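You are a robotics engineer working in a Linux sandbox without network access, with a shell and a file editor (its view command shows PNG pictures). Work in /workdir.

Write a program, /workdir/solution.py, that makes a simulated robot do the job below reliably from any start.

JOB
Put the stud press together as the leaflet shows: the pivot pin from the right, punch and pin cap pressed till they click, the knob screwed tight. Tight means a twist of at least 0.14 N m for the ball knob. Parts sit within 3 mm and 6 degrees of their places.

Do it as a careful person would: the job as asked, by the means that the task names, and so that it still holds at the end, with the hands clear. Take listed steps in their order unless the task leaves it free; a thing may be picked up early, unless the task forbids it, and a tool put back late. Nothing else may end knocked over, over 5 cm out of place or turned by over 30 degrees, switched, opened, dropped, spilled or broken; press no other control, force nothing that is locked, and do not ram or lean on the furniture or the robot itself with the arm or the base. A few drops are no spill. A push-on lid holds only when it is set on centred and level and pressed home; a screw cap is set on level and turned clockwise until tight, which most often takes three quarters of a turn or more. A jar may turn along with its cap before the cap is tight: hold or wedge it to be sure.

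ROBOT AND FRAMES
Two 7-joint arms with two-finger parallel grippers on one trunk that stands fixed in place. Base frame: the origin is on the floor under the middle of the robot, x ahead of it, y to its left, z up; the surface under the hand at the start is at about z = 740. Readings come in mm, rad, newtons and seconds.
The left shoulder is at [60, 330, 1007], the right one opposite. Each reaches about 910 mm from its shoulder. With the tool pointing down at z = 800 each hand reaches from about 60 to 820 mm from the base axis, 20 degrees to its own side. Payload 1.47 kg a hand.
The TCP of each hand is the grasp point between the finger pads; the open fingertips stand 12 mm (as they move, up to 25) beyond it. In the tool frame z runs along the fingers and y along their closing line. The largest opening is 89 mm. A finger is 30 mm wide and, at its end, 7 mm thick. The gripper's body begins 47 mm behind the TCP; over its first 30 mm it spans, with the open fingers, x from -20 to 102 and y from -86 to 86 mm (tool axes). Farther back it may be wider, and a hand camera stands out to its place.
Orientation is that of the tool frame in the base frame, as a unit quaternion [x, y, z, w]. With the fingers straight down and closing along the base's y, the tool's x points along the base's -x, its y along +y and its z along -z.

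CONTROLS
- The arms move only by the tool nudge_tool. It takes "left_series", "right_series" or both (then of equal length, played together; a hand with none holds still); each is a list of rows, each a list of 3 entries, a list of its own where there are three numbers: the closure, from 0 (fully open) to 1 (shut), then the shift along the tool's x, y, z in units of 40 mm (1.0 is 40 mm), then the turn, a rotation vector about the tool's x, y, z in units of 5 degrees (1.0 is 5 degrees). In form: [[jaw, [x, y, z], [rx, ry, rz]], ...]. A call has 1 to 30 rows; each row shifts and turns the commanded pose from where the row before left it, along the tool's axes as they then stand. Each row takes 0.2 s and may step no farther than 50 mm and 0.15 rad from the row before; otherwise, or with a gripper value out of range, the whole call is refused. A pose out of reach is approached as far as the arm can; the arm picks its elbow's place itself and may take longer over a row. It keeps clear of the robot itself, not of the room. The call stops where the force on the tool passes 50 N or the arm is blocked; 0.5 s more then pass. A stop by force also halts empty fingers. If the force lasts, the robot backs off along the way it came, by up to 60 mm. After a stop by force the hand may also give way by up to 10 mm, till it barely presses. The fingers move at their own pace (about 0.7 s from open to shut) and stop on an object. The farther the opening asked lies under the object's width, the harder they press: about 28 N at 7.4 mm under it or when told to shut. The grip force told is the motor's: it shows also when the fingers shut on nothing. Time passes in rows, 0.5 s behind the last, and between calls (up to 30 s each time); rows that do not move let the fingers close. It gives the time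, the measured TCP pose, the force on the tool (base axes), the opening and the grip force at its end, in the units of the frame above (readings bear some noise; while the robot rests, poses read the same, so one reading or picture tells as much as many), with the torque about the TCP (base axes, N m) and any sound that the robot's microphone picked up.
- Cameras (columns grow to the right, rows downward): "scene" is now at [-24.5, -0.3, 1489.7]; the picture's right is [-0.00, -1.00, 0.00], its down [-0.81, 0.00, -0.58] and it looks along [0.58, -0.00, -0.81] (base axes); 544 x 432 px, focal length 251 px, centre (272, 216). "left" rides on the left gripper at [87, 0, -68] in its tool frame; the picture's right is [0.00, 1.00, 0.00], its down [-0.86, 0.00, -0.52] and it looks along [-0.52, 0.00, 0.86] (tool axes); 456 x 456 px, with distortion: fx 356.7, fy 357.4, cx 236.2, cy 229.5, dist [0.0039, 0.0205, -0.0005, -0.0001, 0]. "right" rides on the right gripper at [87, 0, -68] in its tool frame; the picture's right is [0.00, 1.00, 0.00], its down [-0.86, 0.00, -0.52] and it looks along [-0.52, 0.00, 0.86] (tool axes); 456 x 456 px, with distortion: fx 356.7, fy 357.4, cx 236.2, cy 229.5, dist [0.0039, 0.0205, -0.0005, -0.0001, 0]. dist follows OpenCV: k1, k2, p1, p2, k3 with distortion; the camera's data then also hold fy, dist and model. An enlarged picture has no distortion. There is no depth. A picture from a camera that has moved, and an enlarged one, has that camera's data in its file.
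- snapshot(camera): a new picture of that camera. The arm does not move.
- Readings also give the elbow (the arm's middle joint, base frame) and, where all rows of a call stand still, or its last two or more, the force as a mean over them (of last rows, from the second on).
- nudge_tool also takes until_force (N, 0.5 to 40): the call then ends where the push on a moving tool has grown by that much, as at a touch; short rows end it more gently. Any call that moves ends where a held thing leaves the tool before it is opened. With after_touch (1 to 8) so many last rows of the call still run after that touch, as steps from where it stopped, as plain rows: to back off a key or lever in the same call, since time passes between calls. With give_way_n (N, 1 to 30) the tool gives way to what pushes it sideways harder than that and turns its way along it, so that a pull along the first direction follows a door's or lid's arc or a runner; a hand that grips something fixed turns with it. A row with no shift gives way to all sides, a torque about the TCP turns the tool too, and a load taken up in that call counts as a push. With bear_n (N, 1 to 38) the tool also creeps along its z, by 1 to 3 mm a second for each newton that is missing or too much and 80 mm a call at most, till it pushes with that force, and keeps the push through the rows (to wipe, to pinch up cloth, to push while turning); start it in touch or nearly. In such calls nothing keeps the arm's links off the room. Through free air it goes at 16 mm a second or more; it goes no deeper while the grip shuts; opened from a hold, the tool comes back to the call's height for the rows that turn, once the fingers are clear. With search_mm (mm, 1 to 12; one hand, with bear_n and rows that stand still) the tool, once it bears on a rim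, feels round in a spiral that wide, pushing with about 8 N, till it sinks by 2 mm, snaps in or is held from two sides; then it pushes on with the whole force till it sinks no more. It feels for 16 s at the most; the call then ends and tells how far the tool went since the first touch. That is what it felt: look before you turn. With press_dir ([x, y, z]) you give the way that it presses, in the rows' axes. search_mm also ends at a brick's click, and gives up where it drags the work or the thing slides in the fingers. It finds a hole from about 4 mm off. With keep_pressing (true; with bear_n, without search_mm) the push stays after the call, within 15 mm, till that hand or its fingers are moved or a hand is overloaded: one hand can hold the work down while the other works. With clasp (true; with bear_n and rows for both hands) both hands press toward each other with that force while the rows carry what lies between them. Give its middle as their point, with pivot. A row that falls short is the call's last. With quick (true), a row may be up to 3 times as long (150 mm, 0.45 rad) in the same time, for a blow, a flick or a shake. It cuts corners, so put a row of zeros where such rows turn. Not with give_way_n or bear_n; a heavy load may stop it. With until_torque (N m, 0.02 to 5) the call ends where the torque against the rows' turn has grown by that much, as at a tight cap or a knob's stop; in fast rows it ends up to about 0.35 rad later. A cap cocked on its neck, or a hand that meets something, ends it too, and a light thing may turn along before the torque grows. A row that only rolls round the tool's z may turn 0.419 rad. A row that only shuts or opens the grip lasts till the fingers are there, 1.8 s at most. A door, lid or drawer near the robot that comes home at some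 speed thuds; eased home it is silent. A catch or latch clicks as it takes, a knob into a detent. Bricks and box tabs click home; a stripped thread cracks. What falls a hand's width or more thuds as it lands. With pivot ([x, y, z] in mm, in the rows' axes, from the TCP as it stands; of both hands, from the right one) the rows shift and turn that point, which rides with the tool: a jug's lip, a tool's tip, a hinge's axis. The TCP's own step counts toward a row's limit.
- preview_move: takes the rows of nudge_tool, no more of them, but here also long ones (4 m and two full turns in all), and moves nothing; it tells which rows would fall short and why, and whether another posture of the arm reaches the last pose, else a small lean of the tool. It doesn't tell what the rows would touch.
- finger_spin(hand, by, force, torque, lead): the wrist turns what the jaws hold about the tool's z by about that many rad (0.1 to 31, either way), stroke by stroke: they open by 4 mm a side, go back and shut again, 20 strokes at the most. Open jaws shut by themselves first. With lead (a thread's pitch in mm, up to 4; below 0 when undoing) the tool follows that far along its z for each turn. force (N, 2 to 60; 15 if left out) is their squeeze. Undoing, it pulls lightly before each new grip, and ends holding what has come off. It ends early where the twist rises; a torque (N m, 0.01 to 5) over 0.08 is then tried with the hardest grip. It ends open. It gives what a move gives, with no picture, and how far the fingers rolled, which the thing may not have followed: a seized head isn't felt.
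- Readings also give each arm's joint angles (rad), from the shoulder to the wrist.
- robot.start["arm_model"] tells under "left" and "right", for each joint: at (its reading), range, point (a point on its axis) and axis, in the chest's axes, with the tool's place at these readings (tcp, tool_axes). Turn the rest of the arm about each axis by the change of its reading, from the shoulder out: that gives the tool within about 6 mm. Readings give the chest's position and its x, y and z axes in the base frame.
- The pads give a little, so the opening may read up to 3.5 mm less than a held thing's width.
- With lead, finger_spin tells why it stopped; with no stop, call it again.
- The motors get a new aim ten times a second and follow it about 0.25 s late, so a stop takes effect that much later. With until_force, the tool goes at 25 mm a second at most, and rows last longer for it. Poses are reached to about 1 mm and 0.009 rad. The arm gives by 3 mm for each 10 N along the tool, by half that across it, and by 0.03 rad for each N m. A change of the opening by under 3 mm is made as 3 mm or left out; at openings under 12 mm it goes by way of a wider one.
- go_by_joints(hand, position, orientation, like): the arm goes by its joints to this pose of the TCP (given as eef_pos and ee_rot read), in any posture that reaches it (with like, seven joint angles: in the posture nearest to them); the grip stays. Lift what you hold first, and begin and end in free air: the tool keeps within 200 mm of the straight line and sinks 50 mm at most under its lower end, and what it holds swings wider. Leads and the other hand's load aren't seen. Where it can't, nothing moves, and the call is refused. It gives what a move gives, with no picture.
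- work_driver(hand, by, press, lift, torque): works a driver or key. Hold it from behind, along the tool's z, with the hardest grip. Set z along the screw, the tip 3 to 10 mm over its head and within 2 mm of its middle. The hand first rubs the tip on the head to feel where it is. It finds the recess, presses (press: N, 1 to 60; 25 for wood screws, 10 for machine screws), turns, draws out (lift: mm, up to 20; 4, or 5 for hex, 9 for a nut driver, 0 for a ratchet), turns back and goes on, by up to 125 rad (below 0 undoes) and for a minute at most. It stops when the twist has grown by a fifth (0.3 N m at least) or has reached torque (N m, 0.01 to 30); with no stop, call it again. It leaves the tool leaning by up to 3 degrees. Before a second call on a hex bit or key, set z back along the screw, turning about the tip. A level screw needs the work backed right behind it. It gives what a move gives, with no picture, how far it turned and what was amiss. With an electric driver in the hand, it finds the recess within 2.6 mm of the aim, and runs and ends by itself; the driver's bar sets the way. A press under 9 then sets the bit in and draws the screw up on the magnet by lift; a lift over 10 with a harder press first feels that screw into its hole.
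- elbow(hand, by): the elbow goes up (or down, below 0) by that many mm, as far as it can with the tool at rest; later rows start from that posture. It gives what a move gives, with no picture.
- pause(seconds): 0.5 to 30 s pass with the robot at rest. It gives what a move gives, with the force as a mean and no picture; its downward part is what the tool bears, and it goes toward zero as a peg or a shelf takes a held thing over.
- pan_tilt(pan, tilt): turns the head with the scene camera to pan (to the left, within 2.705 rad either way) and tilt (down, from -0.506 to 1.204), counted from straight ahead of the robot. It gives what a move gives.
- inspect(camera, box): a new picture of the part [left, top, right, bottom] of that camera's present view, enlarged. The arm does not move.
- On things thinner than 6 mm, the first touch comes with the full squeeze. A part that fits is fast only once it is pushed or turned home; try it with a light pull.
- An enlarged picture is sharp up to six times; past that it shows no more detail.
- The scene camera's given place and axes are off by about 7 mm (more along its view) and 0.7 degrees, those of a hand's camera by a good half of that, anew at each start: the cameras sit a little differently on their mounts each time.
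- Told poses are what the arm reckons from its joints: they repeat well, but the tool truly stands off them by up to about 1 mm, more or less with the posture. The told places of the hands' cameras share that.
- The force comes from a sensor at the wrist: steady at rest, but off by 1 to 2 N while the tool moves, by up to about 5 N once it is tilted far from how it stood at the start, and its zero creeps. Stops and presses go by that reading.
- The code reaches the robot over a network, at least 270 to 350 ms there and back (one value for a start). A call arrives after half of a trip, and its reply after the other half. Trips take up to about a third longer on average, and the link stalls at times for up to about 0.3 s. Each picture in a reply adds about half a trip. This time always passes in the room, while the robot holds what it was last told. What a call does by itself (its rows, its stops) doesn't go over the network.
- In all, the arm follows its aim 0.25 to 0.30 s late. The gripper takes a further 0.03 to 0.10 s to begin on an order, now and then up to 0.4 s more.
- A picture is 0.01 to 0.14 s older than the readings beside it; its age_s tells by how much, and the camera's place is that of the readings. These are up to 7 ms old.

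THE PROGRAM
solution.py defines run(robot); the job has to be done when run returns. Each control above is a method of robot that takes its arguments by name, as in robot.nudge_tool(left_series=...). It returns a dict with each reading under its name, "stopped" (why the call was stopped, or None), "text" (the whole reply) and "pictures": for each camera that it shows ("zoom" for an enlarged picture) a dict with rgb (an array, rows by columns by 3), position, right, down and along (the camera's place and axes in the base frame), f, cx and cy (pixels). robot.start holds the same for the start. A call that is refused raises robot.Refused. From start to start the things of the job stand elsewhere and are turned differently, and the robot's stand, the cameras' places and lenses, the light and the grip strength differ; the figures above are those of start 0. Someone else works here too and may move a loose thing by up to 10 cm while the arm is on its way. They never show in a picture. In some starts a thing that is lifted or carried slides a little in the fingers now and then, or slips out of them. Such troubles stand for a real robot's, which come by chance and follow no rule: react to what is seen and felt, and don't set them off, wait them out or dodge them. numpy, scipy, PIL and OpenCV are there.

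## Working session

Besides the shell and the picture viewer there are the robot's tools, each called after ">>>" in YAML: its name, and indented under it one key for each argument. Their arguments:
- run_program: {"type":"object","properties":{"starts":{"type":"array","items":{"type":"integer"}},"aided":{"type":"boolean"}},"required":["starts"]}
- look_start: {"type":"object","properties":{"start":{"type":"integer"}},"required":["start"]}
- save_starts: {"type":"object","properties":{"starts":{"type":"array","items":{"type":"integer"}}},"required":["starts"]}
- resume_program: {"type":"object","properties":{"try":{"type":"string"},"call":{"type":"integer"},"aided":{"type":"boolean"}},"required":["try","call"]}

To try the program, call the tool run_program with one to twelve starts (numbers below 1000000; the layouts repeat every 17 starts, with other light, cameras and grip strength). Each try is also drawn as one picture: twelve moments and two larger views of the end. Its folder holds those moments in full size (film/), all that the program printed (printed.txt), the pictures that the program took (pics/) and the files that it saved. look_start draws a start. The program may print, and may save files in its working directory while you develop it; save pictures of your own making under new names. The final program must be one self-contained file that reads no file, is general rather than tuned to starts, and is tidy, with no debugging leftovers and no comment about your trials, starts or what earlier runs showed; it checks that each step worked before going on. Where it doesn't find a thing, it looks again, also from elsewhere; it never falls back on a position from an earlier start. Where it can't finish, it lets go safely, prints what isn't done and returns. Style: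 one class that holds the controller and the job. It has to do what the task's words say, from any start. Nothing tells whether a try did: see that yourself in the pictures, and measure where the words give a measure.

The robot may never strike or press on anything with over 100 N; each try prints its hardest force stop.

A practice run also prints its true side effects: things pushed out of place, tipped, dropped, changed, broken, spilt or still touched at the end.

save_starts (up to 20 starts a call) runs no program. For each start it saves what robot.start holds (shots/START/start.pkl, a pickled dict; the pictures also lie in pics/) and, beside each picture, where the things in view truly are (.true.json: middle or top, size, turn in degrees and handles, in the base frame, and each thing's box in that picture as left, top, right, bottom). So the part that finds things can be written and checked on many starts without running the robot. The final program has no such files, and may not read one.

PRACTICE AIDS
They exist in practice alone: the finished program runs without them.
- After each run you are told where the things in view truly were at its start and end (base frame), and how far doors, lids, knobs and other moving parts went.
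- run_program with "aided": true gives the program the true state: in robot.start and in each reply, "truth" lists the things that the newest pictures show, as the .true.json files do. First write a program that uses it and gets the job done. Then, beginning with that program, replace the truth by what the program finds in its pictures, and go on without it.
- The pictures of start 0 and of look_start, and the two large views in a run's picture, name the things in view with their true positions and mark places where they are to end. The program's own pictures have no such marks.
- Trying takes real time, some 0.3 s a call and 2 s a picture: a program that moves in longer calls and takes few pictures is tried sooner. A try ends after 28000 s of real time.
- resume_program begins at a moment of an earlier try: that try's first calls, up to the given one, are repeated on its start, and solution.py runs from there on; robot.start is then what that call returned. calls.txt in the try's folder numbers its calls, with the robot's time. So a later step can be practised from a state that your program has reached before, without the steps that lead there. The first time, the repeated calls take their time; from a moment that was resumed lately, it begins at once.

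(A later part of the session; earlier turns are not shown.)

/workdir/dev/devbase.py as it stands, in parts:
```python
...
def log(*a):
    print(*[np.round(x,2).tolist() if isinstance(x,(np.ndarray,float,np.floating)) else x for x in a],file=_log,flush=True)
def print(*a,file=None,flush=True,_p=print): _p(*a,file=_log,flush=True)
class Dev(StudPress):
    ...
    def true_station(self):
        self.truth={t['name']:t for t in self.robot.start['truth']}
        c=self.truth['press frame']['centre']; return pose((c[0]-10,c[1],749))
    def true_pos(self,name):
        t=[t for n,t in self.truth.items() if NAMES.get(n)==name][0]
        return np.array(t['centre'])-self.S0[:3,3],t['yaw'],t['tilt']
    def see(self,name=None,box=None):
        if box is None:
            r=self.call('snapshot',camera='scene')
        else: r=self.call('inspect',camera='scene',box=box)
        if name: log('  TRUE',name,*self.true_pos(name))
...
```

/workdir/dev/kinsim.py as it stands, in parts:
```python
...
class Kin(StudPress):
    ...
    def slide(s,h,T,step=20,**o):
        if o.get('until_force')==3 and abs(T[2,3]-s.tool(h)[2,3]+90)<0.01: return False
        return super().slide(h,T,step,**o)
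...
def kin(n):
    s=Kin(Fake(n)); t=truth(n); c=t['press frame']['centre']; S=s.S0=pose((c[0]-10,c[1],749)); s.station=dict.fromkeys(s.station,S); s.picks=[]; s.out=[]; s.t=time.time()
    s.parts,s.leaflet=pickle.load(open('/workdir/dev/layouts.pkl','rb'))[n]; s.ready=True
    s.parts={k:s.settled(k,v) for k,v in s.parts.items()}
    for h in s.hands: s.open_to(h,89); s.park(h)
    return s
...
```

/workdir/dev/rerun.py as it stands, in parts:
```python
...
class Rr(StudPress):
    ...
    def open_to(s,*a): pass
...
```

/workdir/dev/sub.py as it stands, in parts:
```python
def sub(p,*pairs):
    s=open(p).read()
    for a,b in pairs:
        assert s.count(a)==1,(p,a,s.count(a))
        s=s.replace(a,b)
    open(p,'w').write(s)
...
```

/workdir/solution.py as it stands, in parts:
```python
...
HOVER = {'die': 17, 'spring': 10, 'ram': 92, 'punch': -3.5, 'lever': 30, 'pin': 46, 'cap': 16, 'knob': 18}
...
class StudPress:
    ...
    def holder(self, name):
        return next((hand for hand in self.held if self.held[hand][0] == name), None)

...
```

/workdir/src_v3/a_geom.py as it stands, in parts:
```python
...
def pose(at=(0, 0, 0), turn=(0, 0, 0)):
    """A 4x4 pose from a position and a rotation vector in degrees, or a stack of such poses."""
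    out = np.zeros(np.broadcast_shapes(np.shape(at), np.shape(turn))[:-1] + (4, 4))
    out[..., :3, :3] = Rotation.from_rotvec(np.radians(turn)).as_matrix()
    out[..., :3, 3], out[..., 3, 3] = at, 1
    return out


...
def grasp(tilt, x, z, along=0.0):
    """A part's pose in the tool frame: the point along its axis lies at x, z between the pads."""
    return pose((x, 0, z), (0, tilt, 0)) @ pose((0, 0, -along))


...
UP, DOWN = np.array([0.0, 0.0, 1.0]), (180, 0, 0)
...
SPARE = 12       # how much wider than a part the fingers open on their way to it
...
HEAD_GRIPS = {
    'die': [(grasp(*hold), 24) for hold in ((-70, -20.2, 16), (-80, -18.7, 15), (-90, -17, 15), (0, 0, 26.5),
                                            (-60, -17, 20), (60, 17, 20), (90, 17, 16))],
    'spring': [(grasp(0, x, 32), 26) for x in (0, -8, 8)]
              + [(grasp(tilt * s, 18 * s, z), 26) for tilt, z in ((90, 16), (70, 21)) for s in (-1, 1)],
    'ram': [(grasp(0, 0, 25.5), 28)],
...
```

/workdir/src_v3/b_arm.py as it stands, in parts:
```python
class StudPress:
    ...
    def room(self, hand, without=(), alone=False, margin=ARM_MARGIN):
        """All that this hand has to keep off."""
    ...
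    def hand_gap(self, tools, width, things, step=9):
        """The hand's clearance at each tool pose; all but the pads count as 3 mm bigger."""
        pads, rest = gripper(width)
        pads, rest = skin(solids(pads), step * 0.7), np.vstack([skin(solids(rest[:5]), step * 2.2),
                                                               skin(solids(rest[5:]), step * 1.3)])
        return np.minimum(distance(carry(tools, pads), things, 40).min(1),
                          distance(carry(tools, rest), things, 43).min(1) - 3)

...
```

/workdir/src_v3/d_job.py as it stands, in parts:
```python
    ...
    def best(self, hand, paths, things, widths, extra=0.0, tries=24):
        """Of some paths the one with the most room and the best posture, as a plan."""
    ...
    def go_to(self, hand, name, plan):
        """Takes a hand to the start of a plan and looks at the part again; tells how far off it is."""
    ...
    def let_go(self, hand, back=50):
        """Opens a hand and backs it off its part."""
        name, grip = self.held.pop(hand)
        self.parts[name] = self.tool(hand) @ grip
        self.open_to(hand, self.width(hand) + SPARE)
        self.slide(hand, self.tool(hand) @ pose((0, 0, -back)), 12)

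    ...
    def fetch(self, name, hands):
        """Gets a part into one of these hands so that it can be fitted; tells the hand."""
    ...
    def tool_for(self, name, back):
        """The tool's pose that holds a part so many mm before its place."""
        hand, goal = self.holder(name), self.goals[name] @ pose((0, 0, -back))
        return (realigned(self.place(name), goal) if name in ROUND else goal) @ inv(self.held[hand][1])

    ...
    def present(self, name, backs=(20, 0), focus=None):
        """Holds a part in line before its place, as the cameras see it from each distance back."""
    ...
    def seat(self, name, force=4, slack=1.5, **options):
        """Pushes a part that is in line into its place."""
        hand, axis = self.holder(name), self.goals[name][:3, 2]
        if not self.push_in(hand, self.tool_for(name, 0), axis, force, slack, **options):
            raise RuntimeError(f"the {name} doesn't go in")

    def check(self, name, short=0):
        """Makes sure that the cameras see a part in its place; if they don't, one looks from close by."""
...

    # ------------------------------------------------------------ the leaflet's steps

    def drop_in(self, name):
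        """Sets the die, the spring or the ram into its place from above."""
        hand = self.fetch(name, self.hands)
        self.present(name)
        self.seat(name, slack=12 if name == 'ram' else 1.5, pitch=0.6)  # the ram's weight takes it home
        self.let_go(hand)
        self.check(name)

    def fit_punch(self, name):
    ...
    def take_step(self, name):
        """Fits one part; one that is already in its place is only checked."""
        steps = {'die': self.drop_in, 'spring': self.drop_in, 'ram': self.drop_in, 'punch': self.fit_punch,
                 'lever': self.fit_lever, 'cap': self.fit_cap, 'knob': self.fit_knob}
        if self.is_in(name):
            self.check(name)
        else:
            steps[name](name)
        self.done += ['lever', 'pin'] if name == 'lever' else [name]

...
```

```bash
cd /workdir && cat > /tmp/ed.py <<'EOF'
exec(open('dev/sub.py').read())
sub('src/d_job.py',
('''    # ------------------------------------------------------------ the leaflet's steps

    def drop_in(self, name):
        """Sets the die, the spring or the ram into its place from above."""
        hand = self.fetch(name, self.hands)
        self.present(name)
        self.seat(name, slack=12 if name == 'ram' else 1.5, pitch=0.6)  # the ram's weight takes it home
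        self.let_go(hand)
        self.check(name)
''',
'''    def centre(self, name):
        """Pinches a part that stands loose on its place from two directions in turn, which slides it onto the axis."""
        width = HEAD_GRIPS[name][0][1]
        paths = [[self.goals[name] @ pose((0, 0, -back), UP * (side + roll)) @ inv(grasp(0, x, 32))
                  for back, roll in ((55, 30), (25, 30), (0, 30), (0, 0), (0, -30))]
                 for side in (0, 180) for x in (-8, 8, -10, 10)]
        plans = {hand: self.best(hand, paths, self.room(hand, [name]), (width + SPARE, width))
                 for hand in self.hands if hand not in self.held}
        hand, plan = min(plans.items(), key=lambda pair: pair[1].cost)
        if plan.path is None:
            return
        self.go_to(hand, name, plan)
        self.slide(hand, plan.path[1])
        for tool in plan.path[2], plan.path[4], plan.path[2]:
            if not self.slide(hand, tool, until_force=5):
                raise RuntimeError(f'the {hand} hand met something beside the {name}')
            self.open_to(hand, 0)
            self.open_to(hand, plan.opening)
        self.slide(hand, plan.path[0], 12)
        self.check(name)

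    # ------------------------------------------------------------ the leaflet's steps

    def drop_in(self, name):
        """Sets the die or the spring into its place from above."""
        hand = self.fetch(name, self.hands)
        self.present(name)
        self.seat(name, pitch=0.6)
        self.let_go(hand)
        self.check(name)

    def fit_ram(self, name):
        """Centres the spring, which leaves the ram little play, and lowers the ram through it."""
        self.centre('spring')
        hand = self.fetch(name, self.hands)
        self.present(name)
        if not self.slide(hand, self.tool_for(name, 68), 1.5, until_force=4):  # feeling round would tip the spring
            raise RuntimeError('the ram meets the spring')
        self.seat(name, slack=12, pitch=0.6)  # its weight takes it home
        self.let_go(hand)
        self.check(name)
'''),
("'ram': self.drop_in, 'punch'", "'ram': self.fit_ram, 'punch'"))
EOF
python3 /tmp/ed.py && cat > /tmp/t.py <<'EOF'
import sys
sys.argv=['x']
exec(open('/workdir/dev/kinsim.py').read().split("if __name__")[0])
for n in (0,3,4,8,9,14,16):
    s=kin(n); s.parts['die']=s.goals['die']; s.parts['spring']=s.goals['spring']; s.done=['die','spring']
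    name='spring'; width=26
    for x in (0,-6,6,-8,8,-10,10,-11,11):
        out=[]
        for side in (0,180):
            path=np.array([s.goals[name] @ pose((0, 0, -back), UP * (side + roll)) @ inv(grasp(0, x, 32)) for back, roll in ((55, 30), (25, 30), (0, 30), (0, 0), (0, -30))])
            g=np.min([s.hand_gap(path,w,s.room('left',[name])) for w in (38,26)],0)
            out.append((side,g.round(1).tolist(),[round(s.best(h,[path],s.room(h,[name]),(38,26)).cost,2) for h in s.hands]))
        if n==0 or x in(8,-8): print(n,x,out)
EOF
OMP_NUM_THREADS=1 timeout 500 python3 /tmp/t.py
```

```text
0 0 [(0, [3.5, -2.799999952316284, -4.699999809265137, 4.699999809265137, -4.699999809265137], [inf, inf]), (180, [3.5, -2.799999952316284, -4.699999809265137, 4.699999809265137, -4.699999809265137], [inf, inf])]
0 -6 [(0, [3.5, -3.299999952316284, -6.400000095367432, -1.2999999523162842, -6.400000095367432], [inf, inf]), (180, [4.900000095367432, 2.299999952316284, 0.6000000238418579, 7.400000095367432, 0.6000000238418579], [np.float64(2.37), np.float64(2.33)])]
0 6 [(0, [4.900000095367432, 2.299999952316284, 0.6000000238418579, 7.400000095367432, 0.6000000238418579], [np.float64(2.09), np.float64(2.18)]), (180, [3.5, -3.299999952316284, -6.400000095367432, -1.2999999523162842, -6.400000095367432], [inf, inf])]
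0 -8 [(0, [3.5, -4.900000095367432, -5.400000095367432, -3.299999952316284, -5.400000095367432], [inf, inf]), (180, [6.0, 4.199999809265137, 2.5999999046325684, 7.400000095367432, 2.5999999046325684], [inf, np.float64(2.05)])]
0 8 [(0, [6.0, 4.199999809265137, 2.5999999046325684, 7.400000095367432, 2.5999999046325684], [np.float64(1.75), np.float64(1.83)]), (180, [3.5, -4.900000095367432, -5.400000095367432, -3.299999952316284, -5.400000095367432], [inf, inf])]
0 -10 [(0, [3.5, -4.800000190734863, -5.300000190734863, -4.599999904632568, -5.300000190734863], [inf, inf]), (180, [7.5, 6.099999904632568, 4.599999904632568, 7.400000095367432, 4.599999904632568], [inf, np.float64(1.7)])]
0 10 [(0, [7.5, 6.099999904632568, 4.599999904632568, 7.400000095367432, 4.599999904632568], [np.float64(1.39), np.float64(1.47)]), (180, [3.5, -4.800000190734863, -5.300000190734863, -4.599999904632568, -5.300000190734863], [inf, inf])]
0 -11 [(0, [3.5, -5.0, -5.900000095367432, -4.599999904632568, -5.900000095367432], [inf, inf]), (180, [8.300000190734863, 7.099999904632568, 5.599999904632568, 7.400000095367432, 5.599999904632568], [np.float64(1.74), np.float64(1.51)])]
0 11 [(0, [8.300000190734863, 7.099999904632568, 5.599999904632568, 7.400000095367432, 5.599999904632568], [np.float64(1.19), np.float64(1.28)]), (180, [3.5, -5.0, -5.900000095367432, -4.599999904632568, -5.900000095367432], [inf, inf])]
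3 -8 [(0, [3.5, -4.900000095367432, -5.400000095367432, -3.299999952316284, -5.400000095367432], [inf, inf]), (180, [6.0, 4.199999809265137, 2.5999999046325684, 7.400000095367432, 2.5999999046325684], [inf, np.float64(2.04)])]
3 8 [(0, [6.0, 4.199999809265137, 2.5999999046325684, 7.400000095367432, 2.5999999046325684], [np.float64(1.75), np.float64(1.83)]), (180, [3.5, -4.900000095367432, -5.400000095367432, -3.299999952316284, -5.400000095367432], [inf, inf])]
4 -8 [(0, [3.5, -4.900000095367432, -5.400000095367432, -3.299999952316284, -5.400000095367432], [inf, inf]), (180, [6.0, 4.199999809265137, 2.5999999046325684, 7.400000095367432, 2.5999999046325684], [np.float64(1.52), inf])]
4 8 [(0, [6.0, 4.199999809265137, 2.5999999046325684, 7.400000095367432, 2.5999999046325684], [np.float64(1.73), np.float64(1.86)]), (180, [3.5, -4.900000095367432, -5.400000095367432, -3.299999952316284, -5.400000095367432], [inf, inf])]
8 -8 [(0, [3.5, -4.900000095367432, -5.400000095367432, -3.299999952316284, -5.400000095367432], [inf, inf]), (180, [6.0, 4.199999809265137, 2.5999999046325684, 7.400000095367432, 2.5999999046325684], [np.float64(1.87), np.float64(2.49)])]
8 8 [(0, [6.0, 4.199999809265137, 2.5999999046325684, 7.400000095367432, 2.5999999046325684], [np.float64(1.74), np.float64(1.85)]), (180, [3.5, -4.900000095367432, -5.400000095367432, -3.299999952316284, -5.400000095367432], [inf, inf])]
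9 -8 [(0, [3.5, -4.900000095367432, -5.400000095367432, -3.299999952316284, -5.400000095367432], [inf, inf]), (180, [6.0, 4.199999809265137, 2.5999999046325684, 7.400000095367432, 2.5999999046325684], [np.float64(1.52), inf])]
9 8 [(0, [6.0, 4.199999809265137, 2.5999999046325684, 7.400000095367432, 2.5999999046325684], [np.float64(1.73), np.float64(1.86)]), (180, [3.5, -4.900000095367432, -5.400000095367432, -3.299999952316284, -5.400000095367432], [inf, inf])]
14 -8 [(0, [3.5, -4.900000095367432, -5.400000095367432, -3.299999952316284, -5.400000095367432], [inf, inf]), (180, [6.0, 4.199999809265137, 2.5999999046325684, 7.400000095367432, 2.5999999046325684], [inf, np.float64(1.89)])]
14 8 [(0, [6.0, 4.199999809265137, 2.5999999046325684, 7.400000095367432, 2.5999999046325684], [np.float64(1.76), np.float64(1.83)]), (180, [3.5, -4.900000095367432, -5.400000095367432, -3.299999952316284, -5.400000095367432], [inf, inf])]
16 -8 [(0, [3.5, -4.900000095367432, -5.400000095367432, -3.299999952316284, -5.400000095367432], [inf, inf]), (180, [6.0, 4.199999809265137, 2.5999999046325684, 7.400000095367432, 2.5999999046325684], [np.float64(1.87), np.float64(2.5)])]
16 8 [(0, [6.0, 4.199999809265137, 2.5999999046325684, 7.400000095367432, 2.5999999046325684], [np.float64(1.74), np.float64(1.85)]), (180, [3.5, -4.900000095367432, -5.400000095367432, -3.299999952316284, -5.400000095367432], [inf, inf])]
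```

```bash
cd /workdir && python3 - <<'EOF'
exec(open('dev/sub.py').read())
sub('src/d_job.py',
("                 for side in (0, 180) for x in (-8, 8, -10, 10)]\n", "                 for side, x in ((0, 10), (180, -10))]  # off the pads' middle, to keep clear of the fork\n"))
EOF
cat > dev/e24.py <<'EOF'
class Stop(Exception): pass
class Dev2(Dev):
    off=None
    def seat(self,name,*a,**k):
        if name=='spring' and self.off is None:
            self.off=[2.5,-2.5][int(self.robot.start['left_eef_pos'][0]*10)%2]; log('OFFSET',self.off)
            h=self.holder(name); g=self.goals[name]; self.goals[name]=pose((self.off,0,0))@g
            self.slide(h,self.tool_for(name,HOVER[name]))
            try: super().seat(name,*a,**k)
            finally: self.goals[name]=g
        else: super().seat(name,*a,**k)
    def tr(self,tag):
        self.see(); log('  TRUE',tag,*self.true_pos('spring'))
    def centre(self,name):
        self.tr('before'); super().centre(name); self.tr('after')
    def take_step(self,name):
        super().take_step(name)
        if name=='ram': raise Stop
def run(robot):
    s=Dev2(robot); s.S0=s.true_station()
    try: s.run()
    except Stop: pass
EOF
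dev/build.sh dev/e24.py; OMP_NUM_THREADS=1 timeout 200 python3 dev/kinsim.py 4
```

```text
The knob stands a twist of 1.00 N m.
4 die:r0:3 spring:r1:4 ram:l1r0:7 punch:r1l5r0l0:12 lever:l0r0:5 cap:l0:7 knob:l0:3 283 41
```

>>> run_program:
  starts: [1037,1034,1033,1020]
  aided: true

```text
start 1037: the program ran to its end; ended at 426 s after 231 calls; force stops 0; side effects: none; picture: runs/063_start1037/film.png
truly, at the start (base frame, mm): cup die middle [450.0, -235.0, 791.0], turned -90.0 degrees; return spring middle [640.0, 61.0, 752.0], turned -87.0 degrees; press ram middle [516.0, 111.0, 797.0], turned -79.0 degrees; press lever middle [477.0, -155.0, 765.0], turned -90.0 degrees; pivot pin middle [560.0, -235.0, 777.0], turned 90.0 degrees; stud punch middle [505.0, -235.0, 792.0], turned -90.0 degrees; pin cap middle [463.0, 137.0, 756.0], turned -43.0 degrees; ball knob middle [403.0, 54.0, 768.0], turned -170.0 degrees; press frame middle [480.0, -40.0, 857.0], turned -90.0 degrees; press board middle [475.0, -40.0, 765.0], turned -90.0 degrees; yellow t-shirt middle [410.0, -427.0, 766.0], its own corners (two of the hem, then the upper outer ends) [[466.0, -382.0, 760.0], [464.0, -414.0, 745.0], [407.0, -399.0, 745.0], [464.0, -531.0, 745.0]], the middle of its top edge [376.0, -443.0, 748.0], 23% lying open; shirt tray middle [520.0, -435.0, 760.0], turned -90.0 degrees; folded teal t-shirt middle [485.0, 336.0, 770.0], turned -89.0 degrees; red t-shirt middle [636.0, -427.0, 767.0], its own corners (two of the hem, then the upper outer ends) [[725.0, -408.0, 746.0], [654.0, -349.0, 759.0], [580.0, -340.0, 755.0], [671.0, -529.0, 745.0]], the middle of its top edge [528.0, -395.0, 758.0], 24% lying open; folded teal t-shirt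 middle [491.0, 342.0, 750.0], turned -91.0 degrees
truly, at the end (base frame, mm): cup die middle [470.0, -40.0, 801.0], turned -91.0 degrees; return spring middle [471.0, -40.0, 920.0], turned -59.0 degrees; press ram middle [470.0, -40.0, 895.0], turned -132.0 degrees; press lever middle [477.0, -155.0, 765.0], turned -90.0 degrees; pivot pin middle [560.0, -235.0, 777.0], turned 90.0 degrees; stud punch middle [505.0, -235.0, 792.0], turned -90.0 degrees; pin cap middle [463.0, 137.0, 756.0], turned -43.0 degrees; ball knob middle [403.0, 54.0, 768.0], turned -170.0 degrees; press frame middle [480.0, -40.0, 857.0], turned -90.0 degrees; press board middle [475.0, -40.0, 765.0], turned -90.0 degrees; folded teal t-shirt middle [485.0, 336.0, 770.0], turned -89.0 degrees; folded teal t-shirt middle [491.0, 342.0, 750.0], turned -91.0 degrees; stud press leaflet middle [836.0, 254.0, 873.0], turned -71.0 degrees

start 1034: the program ran to its end; ended at 397 s after 230 calls; force stops 0; side effects: none; picture: runs/063_start1034/film.png
truly, at the start (base frame, mm): cup die middle [500.0, -235.0, 791.0], turned -90.0 degrees; return spring middle [532.0, 55.0, 762.0], turned -90.0 degrees; press ram middle [680.0, -50.0, 788.0], turned -31.0 degrees; press lever middle [527.0, -155.0, 765.0], turned -90.0 degrees; pivot pin middle [610.0, -235.0, 777.0], turned 90.0 degrees; stud punch middle [555.0, -235.0, 792.0], turned -90.0 degrees; pin cap middle [352.0, 127.0, 747.0], turned 54.0 degrees; ball knob middle [459.0, 92.0, 768.0], turned 16.0 degrees; press frame middle [530.0, -40.0, 857.0], turned -90.0 degrees; yellow t-shirt middle [460.0, -427.0, 766.0], its own corners (two of the hem, then the upper outer ends) [[516.0, -382.0, 760.0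], [514.0, -414.0, 745.0], [457.0, -399.0, 745.0], [514.0, -531.0, 745.0]], the middle of its top edge [426.0, -443.0, 748.0], 23% lying open; press board middle [525.0, -40.0, 765.0], turned -90.0 degrees; folded teal t-shirt middle [535.0, 336.0, 770.0], turned -89.0 degrees; folded teal t-shirt middle [541.0, 342.0, 750.0], turned -91.0 degrees; shirt tray middle [570.0, -435.0, 760.0], turned -90.0 degrees; stud press leaflet middle [821.0, 223.0, 873.0], turned -93.0 degrees; red t-shirt middle [686.0, -427.0, 767.0], its own corners (two of the hem, then the upper outer ends) [[775.0, -408.0, 746.0], [704.0, -349.0, 759.0], [630.0, -340.0, 755.0], [721.0, -529.0, 745.0]], the middle of its top edge [578.0, -395.0, 758.0], 24% lying open
truly, at the end (base frame, mm): cup die middle [520.0, -40.0, 801.0], turned -60.0 degrees; return spring middle [521.0, -41.0, 920.0], turned -136.0 degrees; press ram middle [520.0, -41.0, 895.0], turned -176.0 degrees; press lever middle [527.0, -155.0, 765.0], turned -90.0 degrees; pin cap middle [352.0, 127.0, 747.0], turned 54.0 degrees; ball knob middle [459.0, 92.0, 768.0], turned 16.0 degrees; press frame middle [530.0, -40.0, 857.0], turned -90.0 degrees; press board middle [525.0, -40.0, 765.0], turned -90.0 degrees; yellow t-shirt middle [460.0, -427.0, 766.0], its own corners (two of the hem, then the upper outer ends) [[516.0, -382.0, 760.0], [514.0, -414.0, 745.0], [457.0, -399.0, 745.0], [514.0, -531.0, 745.0]], the middle of its top edge [426.0, -443.0, 748.0], 23% lying open; shirt tray middle [570.0, -435.0, 760.0], turned -90.0 degrees; red t-shirt middle [686.0, -427.0, 767.0], its own corners (two of the hem, then the upper outer ends) [[775.0, -408.0, 746.0], [704.0, -349.0, 759.0], [630.0, -340.0, 755.0],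 [721.0, -529.0, 745.0]], the middle of its top edge [578.0, -395.0, 758.0], 24% lying open; stud press leaflet middle [821.0, 223.0, 873.0], turned -93.0 degrees

start 1033: the program ran to its end; ended at 438 s after 251 calls; force stops 0; side effects: none; picture: runs/063_start1033/film.png
truly, at the start (base frame, mm): cup die middle [450.0, -235.0, 791.0], turned -90.0 degrees; return spring middle [606.0, 110.0, 762.0], turned 57.0 degrees; press ram middle [373.0, -184.0, 797.0], turned 72.0 degrees; press lever middle [513.0, -167.0, 765.0], turned -100.0 degrees; pivot pin middle [560.0, -235.0, 777.0], turned 90.0 degrees; stud punch middle [505.0, -235.0, 792.0], turned -90.0 degrees; pin cap middle [446.0, 133.0, 756.0], turned 144.0 degrees; ball knob middle [320.0, 114.0, 759.0], turned -110.0 degrees; press frame middle [480.0, -40.0, 857.0], turned -90.0 degrees; press board middle [475.0, -40.0, 765.0], turned -90.0 degrees; folded teal t-shirt middle [485.0, 336.0, 770.0], turned -89.0 degrees; yellow t-shirt middle [410.0, -427.0, 766.0], its own corners (two of the hem, then the upper outer ends) [[466.0, -382.0, 760.0], [464.0, -414.0, 745.0], [407.0, -399.0, 745.0], [464.0, -531.0, 745.0]], the middle of its top edge [376.0, -443.0, 748.0], 23% lying open; folded teal t-shirt middle [491.0, 342.0, 750.0], turned -91.0 degrees; shirt tray middle [520.0, -435.0, 760.0], turned -90.0 degrees; stud press leaflet middle [800.0, 257.0, 873.0], turned -106.0 degrees
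truly, at the end (base frame, mm): cup die middle [470.0, -40.0, 801.0], turned 165.0 degrees; return spring middle [470.0, -40.0, 920.0], turned 26.0 degrees; press ram middle [470.0, -40.0, 895.0], turned 138.0 degrees; press lever middle [513.0, -167.0, 765.0], turned -100.0 degrees; pivot pin middle [560.0, -235.0, 777.0], turned 90.0 degrees; pin cap middle [446.0, 133.0, 756.0], turned 144.0 degrees; ball knob middle [320.0, 114.0, 759.0], turned -110.0 degrees; press frame middle [480.0, -40.0, 857.0], turned -90.0 degrees; press board middle [475.0, -40.0, 765.0], turned -90.0 degrees; yellow t-shirt middle [410.0, -427.0, 766.0], its own corners (two of the hem, then the upper outer ends) [[466.0, -382.0, 760.0], [464.0, -414.0, 745.0], [407.0, -399.0, 745.0], [464.0, -531.0, 745.0]], the middle of its top edge [376.0, -443.0, 748.0], 23% lying open; shirt tray middle [520.0, -435.0, 760.0], turned -90.0 degrees; red t-shirt middle [636.0, -427.0, 767.0], its own corners (two of the hem, then the upper outer ends) [[725.0, -408.0, 746.0], [654.0, -349.0, 759.0], [580.0, -340.0, 755.0], [671.0, -529.0, 745.0]], the middle of its top edge [528.0, -395.0, 758.0], 24% lying open; folded teal t-shirt middle [485.0, 336.0, 770.0], turned -89.0 degrees

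start 1020: the program ran to its end; ended at 505 s after 281 calls; force stops 0; side effects: none; picture: runs/063_start1020/film.png
truly, at the start (base frame, mm): cup die middle [450.0, -235.0, 791.0], turned -90.0 degrees; return spring middle [640.0, 61.0, 752.0], turned -87.0 degrees; press ram middle [516.0, 111.0, 797.0], turned -79.0 degrees; press lever middle [477.0, -155.0, 765.0], turned -90.0 degrees; pivot pin middle [560.0, -235.0, 777.0], turned 90.0 degrees; stud punch middle [505.0, -235.0, 792.0], turned -90.0 degrees; pin cap middle [463.0, 137.0, 756.0], turned -43.0 degrees; ball knob middle [403.0, 54.0, 768.0], turned -170.0 degrees; press frame middle [480.0, -40.0, 857.0], turned -90.0 degrees; press board middle [475.0, -40.0, 765.0], turned -90.0 degrees; yellow t-shirt middle [410.0, -427.0, 766.0], its own corners (two of the hem, then the upper outer ends) [[466.0, -382.0, 760.0], [464.0, -414.0, 745.0], [407.0, -399.0, 745.0], [464.0, -531.0, 745.0]], the middle of its top edge [376.0, -443.0, 748.0], 23% lying open; shirt tray middle [520.0, -435.0, 760.0], turned -90.0 degrees; folded teal t-shirt middle [485.0, 336.0, 770.0], turned -89.0 degrees; red t-shirt middle [636.0, -427.0, 767.0], its own corners (two of the hem, then the upper outer ends) [[725.0, -408.0, 746.0], [654.0, -349.0, 759.0], [580.0, -340.0, 755.0], [671.0, -529.0, 745.0]], the middle of its top edge [528.0, -395.0, 758.0], 24% lying open; folded teal t-shirt middle [491.0, 342.0, 750.0], turned -91.0 degrees
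truly, at the end (base frame, mm): cup die middle [470.0, -40.0, 801.0], turned -91.0 degrees; return spring middle [470.0, -39.0, 920.0], turned 76.0 degrees; press ram middle [470.0, -40.0, 895.0], turned 46.0 degrees; press lever middle [477.0, -155.0, 765.0], turned -90.0 degrees; pin cap middle [463.0, 137.0, 756.0], turned -43.0 degrees; ball knob middle [403.0, 54.0, 768.0], turned -170.0 degrees; press frame middle [480.0, -40.0, 857.0], turned -90.0 degrees; press board middle [475.0, -40.0, 765.0], turned -90.0 degrees; yellow t-shirt middle [410.0, -427.0, 766.0], its own corners (two of the hem, then the upper outer ends) [[466.0, -382.0, 760.0], [464.0, -414.0, 745.0], [407.0, -399.0, 745.0], [464.0, -531.0, 745.0]], the middle of its top edge [376.0, -443.0, 748.0], 23% lying open; shirt tray middle [520.0, -435.0, 760.0], turned -90.0 degrees; red t-shirt middle [636.0, -427.0, 767.0], its own corners (two of the hem, then the upper outer ends) [[725.0, -408.0, 746.0], [654.0, -349.0, 759.0], [580.0, -340.0, 755.0], [671.0, -529.0, 745.0]], the middle of its top edge [528.0, -395.0, 758.0], 24% lying open; folded teal t-shirt middle [485.0, 336.0, 770.0], turned -89.0 degrees; folded teal t-shirt middle [491.0, 342.0, 750.0], turned -91.0 degrees
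```

```bash
cd /workdir && cp solution_v3.py solution.py; for d in runs/063_*; do echo == $d; grep -n "OFFSET\|TRUE\|At the\|M[0-9]* spring\|CHECKP" $d/log.txt | cut -c1-220; done; echo; awk '/TRUE before/,/TRUE after/' runs/063_start1037/log.txt | cut -c1-170; tail -22 runs/063_start1037/log.txt | cut -c1-200
```

```text
== runs/063_start1020
63:  M6 spring sllrr at [184.1, 101.9, 0.7] ax [0.997, 0.055, -0.046] d [0.0, 0.0, 0.0] 0.0 r-f 0.0 ev [0.17, 0.22, 0.35, 0.0, 0.04] sh  ('true', [170.0, 101.0, 3.0], 90)
106:CHECKPOINT die 95 313 cpu 92 MB 645
123:  M12 spring l at [184.2, 101.2, 2.5] ax [0.998, 0.056, 0.001] d [0.1, -0.7, -0.0] 0.1 r-f 0.2 ev [0.55] sh [0.71] ('true', [170.0, 101.0, 3.0], 90)
144:  M13 spring srl at [-25.1, 0.7, 169.3] ax [0.004, -0.017, -1.0] d [-5.0, 0.9, 1.0] 1.0 r-f 0.1 ev [0.01, 0.59, 0.43] sh [0.87, 0.66, 0.59] ('true', [-24.0, 2.0, 183.0], 179)
149:  M14 spring srl at [1.8, -0.2, 168.6] ax [-0.008, 0.001, -1.0] d [1.1, -0.0, -0.3] 0.6 r-f 0.1 ev [0.02, 0.29, 0.47] sh [0.79, 0.61, 0.64] ('true', [2.0, 1.0, 183.0], 179)
151:OFFSET -2.5
159:  M15 spring srl at [0.1, 0.4, 156.9] ax [-0.013, 0.001, -1.0] d [0.3, 0.5, -1.6] 0.8 r-f 0.3 ev [0.11, 0.27, 0.26] sh [0.83, 0.65, 0.56] ('true', [-2.0, 1.0, 171.0], 180)
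160:CHECKPOINT spring 142 414 cpu 103 MB 645
171:  TRUE before [-2.0, 1.0, 171.0] 76.0 180
190:  M17 spring srl at [-0.1, 0.2, 157.6] ax [-0.005, -0.01, -1.0] d [0.1, 0.4, -0.9] 0.6 r-f 0.2 ev [0.11, -0.0, 0.18] sh [0.81, 0.0, 0.58] ('true', [-1.0, 2.0, 171.0], 180)
192:  TRUE after [-1.0, 2.0, 171.0] 75.0 180
242:At the ram: the ram meets the spring.
253:  M23 spring srl at [0.3, 0.7, 158.5] ax [0.009, 0.003, -1.0] d [0.2, 0.6, 0.0] 0.5 r-f 0.5 ev [0.11, -0.0, -0.0] sh [0.87, 0.0, 0.0] ('true', [0.0, 1.0, 171.0], 180)
257:  TRUE before [0.0, 1.0, 171.0] 76.0 180
276:  M25 spring srl at [-0.8, 0.2, 158.1] ax [-0.024, -0.012, -1.0] d [-0.5, 0.4, -0.4] 1.5 r-f 0.1 ev [0.1, -0.0, 0.17] sh [0.78, 0.0, 0.62] ('true', [-1.0, 1.0, 171.0], 180)
278:  TRUE after [-1.0, 1.0, 171.0] 75.0 180
320:CHECKPOINT ram 278 663 cpu 129 MB 645
== runs/063_start1033
63:  M6 spring sllrr at [140.9, 150.4, 0.5] ax [0.188, 0.042, -0.981] d [0.0, 0.0, 0.0] 0.0 r-f 0.0 ev [0.08, 0.2, 0.51, 0.0, -0.0] sh  ('true', [136.0, 150.0, 13.0], 0)
142:CHECKPOINT die 129 395 cpu 107 MB 660
160:  M14 spring l at [135.7, 149.6, -0.1] ax [0.004, -0.007, -1.0] d [-2.8, -0.2, -0.0] 0.5 r-f 0.4 ev [0.5] sh [0.75] ('true', [136.0, 150.0, 13.0], 0)
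178:  M15 spring srl at [0.6, -0.4, 188.9] ax [0.003, -0.003, -1.0] d [0.2, -0.3, 0.3] 0.5 r-f 0.1 ev [0.0, 0.25, 0.41] sh [0.74, 0.71, 0.72] ('true', [1.0, 0.0, 202.0], 0)
183:  M16 spring srl at [0.8, -0.6, 168.9] ax [0.004, -0.002, -1.0] d [0.1, -0.2, 0.1] 0.1 r-f 0.1 ev [-0.0, 0.2, 0.36] sh [0.73, 0.64, 0.7] ('true', [1.0, -1.0, 182.0], 0)
185:OFFSET -2.5
193:  M17 spring srl at [-1.0, -0.4, 159.1] ax [0.026, 0.014, -1.0] d [-1.5, -0.7, 0.6] 1.7 r-f 0.1 ev [0.05, 0.31, 0.32] sh [0.85, 0.63, 0.76] ('true', [-1.0, 0.0, 171.0], 0)
194:CHECKPOINT spring 174 472 cpu 118 MB 660
203:  TRUE before [-1.0, 0.0, 171.0] 27.0 0
222:  M19 spring srl at [1.1, 0.2, 159.2] ax [-0.001, -0.002, -1.0] d [0.9, 0.1, 0.7] 0.1 r-f 0.1 ev [0.11, -0.0, 0.18] sh [0.85, 0.0, 0.69] ('true', [0.0, 0.0, 171.0], 0)
224:  TRUE after [0.0, 0.0, 171.0] 26.0 0
282:CHECKPOINT ram 249 605 cpu 133 MB 660
== runs/063_start1034
64:  M6 spring sllrr at [9.5, 92.8, 0.0] ax [-0.108, -0.088, -0.99] d [0.0, 0.0, 0.0] 0.0 r-f 0.0 ev [0.23, 0.26, 0.44, 0.16, 0.0] sh  ('true', [12.0, 95.0, 13.0], 0)
104:CHECKPOINT die 93 293 cpu 90 MB 669
121:  M12 spring l at [12.0, 94.9, -0.1] ax [0.008, -0.0, -1.0] d [1.0, 0.9, 0.0] 0.4 r-f 0.2 ev [0.7] sh [0.72] ('true', [12.0, 95.0, 13.0], 0)
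141:  M13 spring srl at [-0.4, -0.8, 188.9] ax [-0.009, -0.013, -1.0] d [0.1, -0.6, 0.3] 0.8 r-f 0.4 ev [0.0, 0.14, 0.4] sh [0.0, 0.53, 0.65] ('true', [0.0, 0.0, 202.0], 0)
146:  M14 spring srl at [-0.2, -0.1, 168.8] ax [0.01, -0.0, -1.0] d [0.0, -0.1, 0.2] 0.3 r-f 0.1 ev [0.0, 0.13, 0.4] sh [0.0, 0.56, 0.67] ('true', [0.0, 0.0, 181.0], 1)
148:OFFSET 2.5
156:  M15 spring srl at [1.7, -0.1, 160.1] ax [0.025, 0.015, -1.0] d [1.6, -0.3, 1.6] 1.7 r-f 0.2 ev [0.06, 0.32, 0.3] sh [0.89, 0.61, 0.73] ('true', [3.0, 0.0, 171.0], 0)
157:CHECKPOINT spring 139 385 cpu 101 MB 669
168:  TRUE before [3.0, 0.0, 171.0] -135.0 0
187:  M17 spring srl at [1.9, -0.7, 158.9] ax [0.017, -0.003, -1.0] d [2.0, -0.6, 0.4] 1.0 r-f 0.4 ev [0.1, -0.0, 0.2] sh [0.88, 0.0, 0.65] ('true', [1.0, 0.0, 171.0], 0)
189:  TRUE after [1.0, 0.0, 171.0] -136.0 0
259:CHECKPOINT ram 229 547 cpu 115 MB 669
== runs/063_start1037
63:  M6 spring sllrr at [157.0, 99.9, 3.6] ax [-0.999, -0.044, 0.007] d [0.0, 0.0, 0.0] 0.0 r-f 0.0 ev [0.17, 0.2, 0.29, 0.0, 0.01] sh  ('true', [170.0, 101.0, 3.0], 90)
74:  M7 spring sllrrl at [156.4, 100.1, 3.1] ax [-0.999, -0.051, 0.001] d [0.0, 0.0, 0.0] 0.0 r-f 0.0 ev [0.14, 0.21, 0.29, 0.0, -0.0, 0.23] sh  ('true', [170.0, 101.0, 3.0], 90)
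118:CHECKPOINT die 106 350 cpu 103 MB 653
132:  M13 spring l at [156.5, 97.4, 2.5] ax [-0.998, -0.056, -0.003] d [0.2, -2.7, -0.0] 0.3 r-f 0.2 ev [0.45] sh [0.6] ('true', [170.0, 101.0, 3.0], 90)
150:  M14 spring srl at [-18.6, -4.9, 168.2] ax [-0.009, 0.007, -1.0] d [0.4, 0.3, -0.8] 0.6 r-f 0.1 ev [-0.0, 0.41, 0.47] sh [0.78, 0.66, 0.65] ('true', [-17.0, -4.0, 184.0], 0)
155:  M15 spring srl at [0.2, 0.5, 168.1] ax [-0.013, -0.0, -1.0] d [-0.4, -0.1, -0.3] 0.6 r-f 0.1 ev [0.01, 0.29, 0.33] sh [0.75, 0.57, 0.57] ('true', [2.0, 2.0, 184.0], 0)
157:OFFSET 2.5
165:  M16 spring srl at [3.4, -1.3, 156.9] ax [-0.005, -0.008, -1.0] d [3.4, -1.3, -1.6] 0.5 r-f 0.2 ev [0.09, 0.16, 0.34] sh [0.76, 0.57, 0.65] ('true', [4.0, 1.0, 171.0], 0)
180:  M18 spring srl at [2.1, -1.1, 159.9] ax [0.008, -0.009, -1.0] d [1.9, -1.0, 1.4] 0.7 r-f 0.3 ev [0.0, 0.33, -0.0] sh [0.0, 0.61, 0.0] ('true', [4.0, 1.0, 171.0], 0)
181:CHECKPOINT spring 160 460 cpu 117 MB 653
186:  TRUE before [4.0, 1.0, 171.0] -60.0 0
205:  M20 spring srl at [-0.0, -1.3, 158.7] ax [-0.022, 0.001, -1.0] d [0.1, -1.4, 0.2] 1.3 r-f 0.1 ev [0.05, -0.0, 0.18] sh [0.75, 0.0, 0.66] ('true', [1.0, 1.0, 171.0], 0)
207:  TRUE after [1.0, 1.0, 171.0] -59.0 0
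262:CHECKPOINT ram 230 582 cpu 130 MB 653

  TRUE before [4.0, 1.0, 171.0] -60.0 0
#164 t307 nudge l [-124.5, 463.5, 369.9] w 36.6 F [-0.2, -0.1, -0.4]   
#165 t309 go_by l [-83.6, 220.3, 399.2] w 36.6 F [-0.6, -0.1, -0.5]  ('dq', 0.05, [1.4, -0.5, -0.7, 1.8, -0.3, 1.7, -1.2]) 
#166 t312 go_by l [-8.2, 5.0, 245.4] w 36.6 F [-0.3, 0.3, -0.3]  ('dq', 0.04, [1.3, 0.3, -0.7, 1.7, 0.2, 1.3, 0.1]) 
#167 inspect scene
#168 t314 nudge l [-8.3, 5.3, 215.3] w 36.6 F [-0.4, 0.1, -0.3]   
#169 t316 nudge l [-8.6, 5.2, 190.1] w 36.6 F [-0.4, -0.2, -0.2] {'until_force': 5}  
#170 t317 nudge l [-8.6, 5.1, 190.5] w 25.5 F [-0.3, -0.0, -0.3]   
#171 t318 nudge l [-8.6, 5.1, 190.5] w 37.7 F [-0.4, -0.0, -0.4]   
#172 t321 nudge l [-8.4, -4.6, 189.8] w 37.7 F [-0.5, -0.0, -0.5] {'until_force': 5}  
#173 t322 nudge l [-8.3, -4.8, 191.0] w 25.5 F [-0.5, 0.0, 0.1]   
#174 t324 nudge l [-8.3, -4.8, 190.9] w 37.7 F [-0.4, -0.0, -0.4]   
#175 t327 nudge l [-8.5, 5.2, 190.8] w 37.7 F [-0.5, 0.1, -0.5] {'until_force': 5}  
#176 t328 nudge l [-8.6, 5.3, 190.7] w 25.5 F [-0.5, 0.2, -0.5]   
#177 t330 nudge l [-8.6, 5.3, 190.7] w 37.7 F [-0.5, -0.0, -0.5]   
#178 t332 nudge l [-8.5, 5.7, 246.1] w 37.7 F [-0.5, -0.1, -0.6]   
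#179 inspect scene
#180 inspect right
#181 inspect left
  M20 spring srl at [-0.0, -1.3, 158.7] ax [-0.022, 0.001, -1.0] d [0.1, -1.4, 0.2] 1.3 r-f 0.1 ev [0.05, -0.0, 0.18] sh [0.75, 0.0, 0.66] ('true', [1.0, 1.0, 171.0], 0)
#182 snapshot scene
  TRUE after [1.0, 1.0, 171.0] -59.0 0
#213 t396 go_by l [43.3, 153.8, 216.5] w 30.3 F [4.2, -1.7, 0.2]  ('dq', 0.06, [0.6, 0.3, -0.7, 2.2, 1.6, 1.7, -1.0]) 
#214 inspect scene
#215 inspect scene
#216 inspect right
#217 inspect left
  M23 ram srl at [-0.8, -0.2, 298.3] ax [-0.006, 0.015, -1.0] d [-0.7, 0.6, 1.7] 0.8 r-f 0.4 ev [0.09, 0.17, 0.28] sh [0.76, 0.73, 0.68] ('true', [-1.0, 0.0, 261.0], 179)
#218 t401 nudge r [0.4, -0.4, 300.6] w 28.1 F [0.5, -0.0, 0.2]   
#219 inspect scene
#220 inspect right
#221 inspect left
  M24 ram srl at [0.1, -0.4, 277.4] ax [0.004, 0.005, -1.0] d [0.1, -0.0, 0.6] 0.1 r-f 0.2 ev [0.08, 0.16, 0.29] sh [0.79, 0.73, 0.71] ('true', [0.0, 0.0, 239.0], 179)
#222 t405 nudge r [0.6, -0.3, 300.0] w 28.1 F [0.3, -0.1, 0.1]   
#223 t409 nudge r [0.5, -1.0, 275.9] w 28.1 F [0.5, -0.1, 0.1] {'until_force': 4}  
#224 t416 nudge r [0.5, -0.3, 232.0] w 28.1 F [1.2, 2.1, -0.0] {'until_force': 4}  
#225 t420 nudge r [0.3, -0.6, 207.7] w 28.1 F [0.6, 1.7, 0.3] {'until_force': 4}  stopped in row 17 (right hand): the force on the tool changed by as much as was asked; the commanded pose now lies on 
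#226 t422 nudge r [0.3, -0.4, 207.6] w 40.0 F [0.4, -0.0, 0.1]   
#227 t424 nudge r [0.7, -0.6, 258.0] w 40.0 F [0.5, 0.1, -0.0]   
#228 inspect scene
#229 inspect right
#230 inspect left
  M25 ram srl at [0.6, -0.4, 183.9] ax [-0.002, 0.004, -1.0] d [0.4, -0.3, -0.6] 0.2 r-f 0.4 ev [0.07, 0.09, 0.1] sh [0.81, 0.74, 0.68] ('true', [0.0, 0.0, 146.0], 180)
CHECKPOINT ram 230 582 cpu 130 MB 653
```

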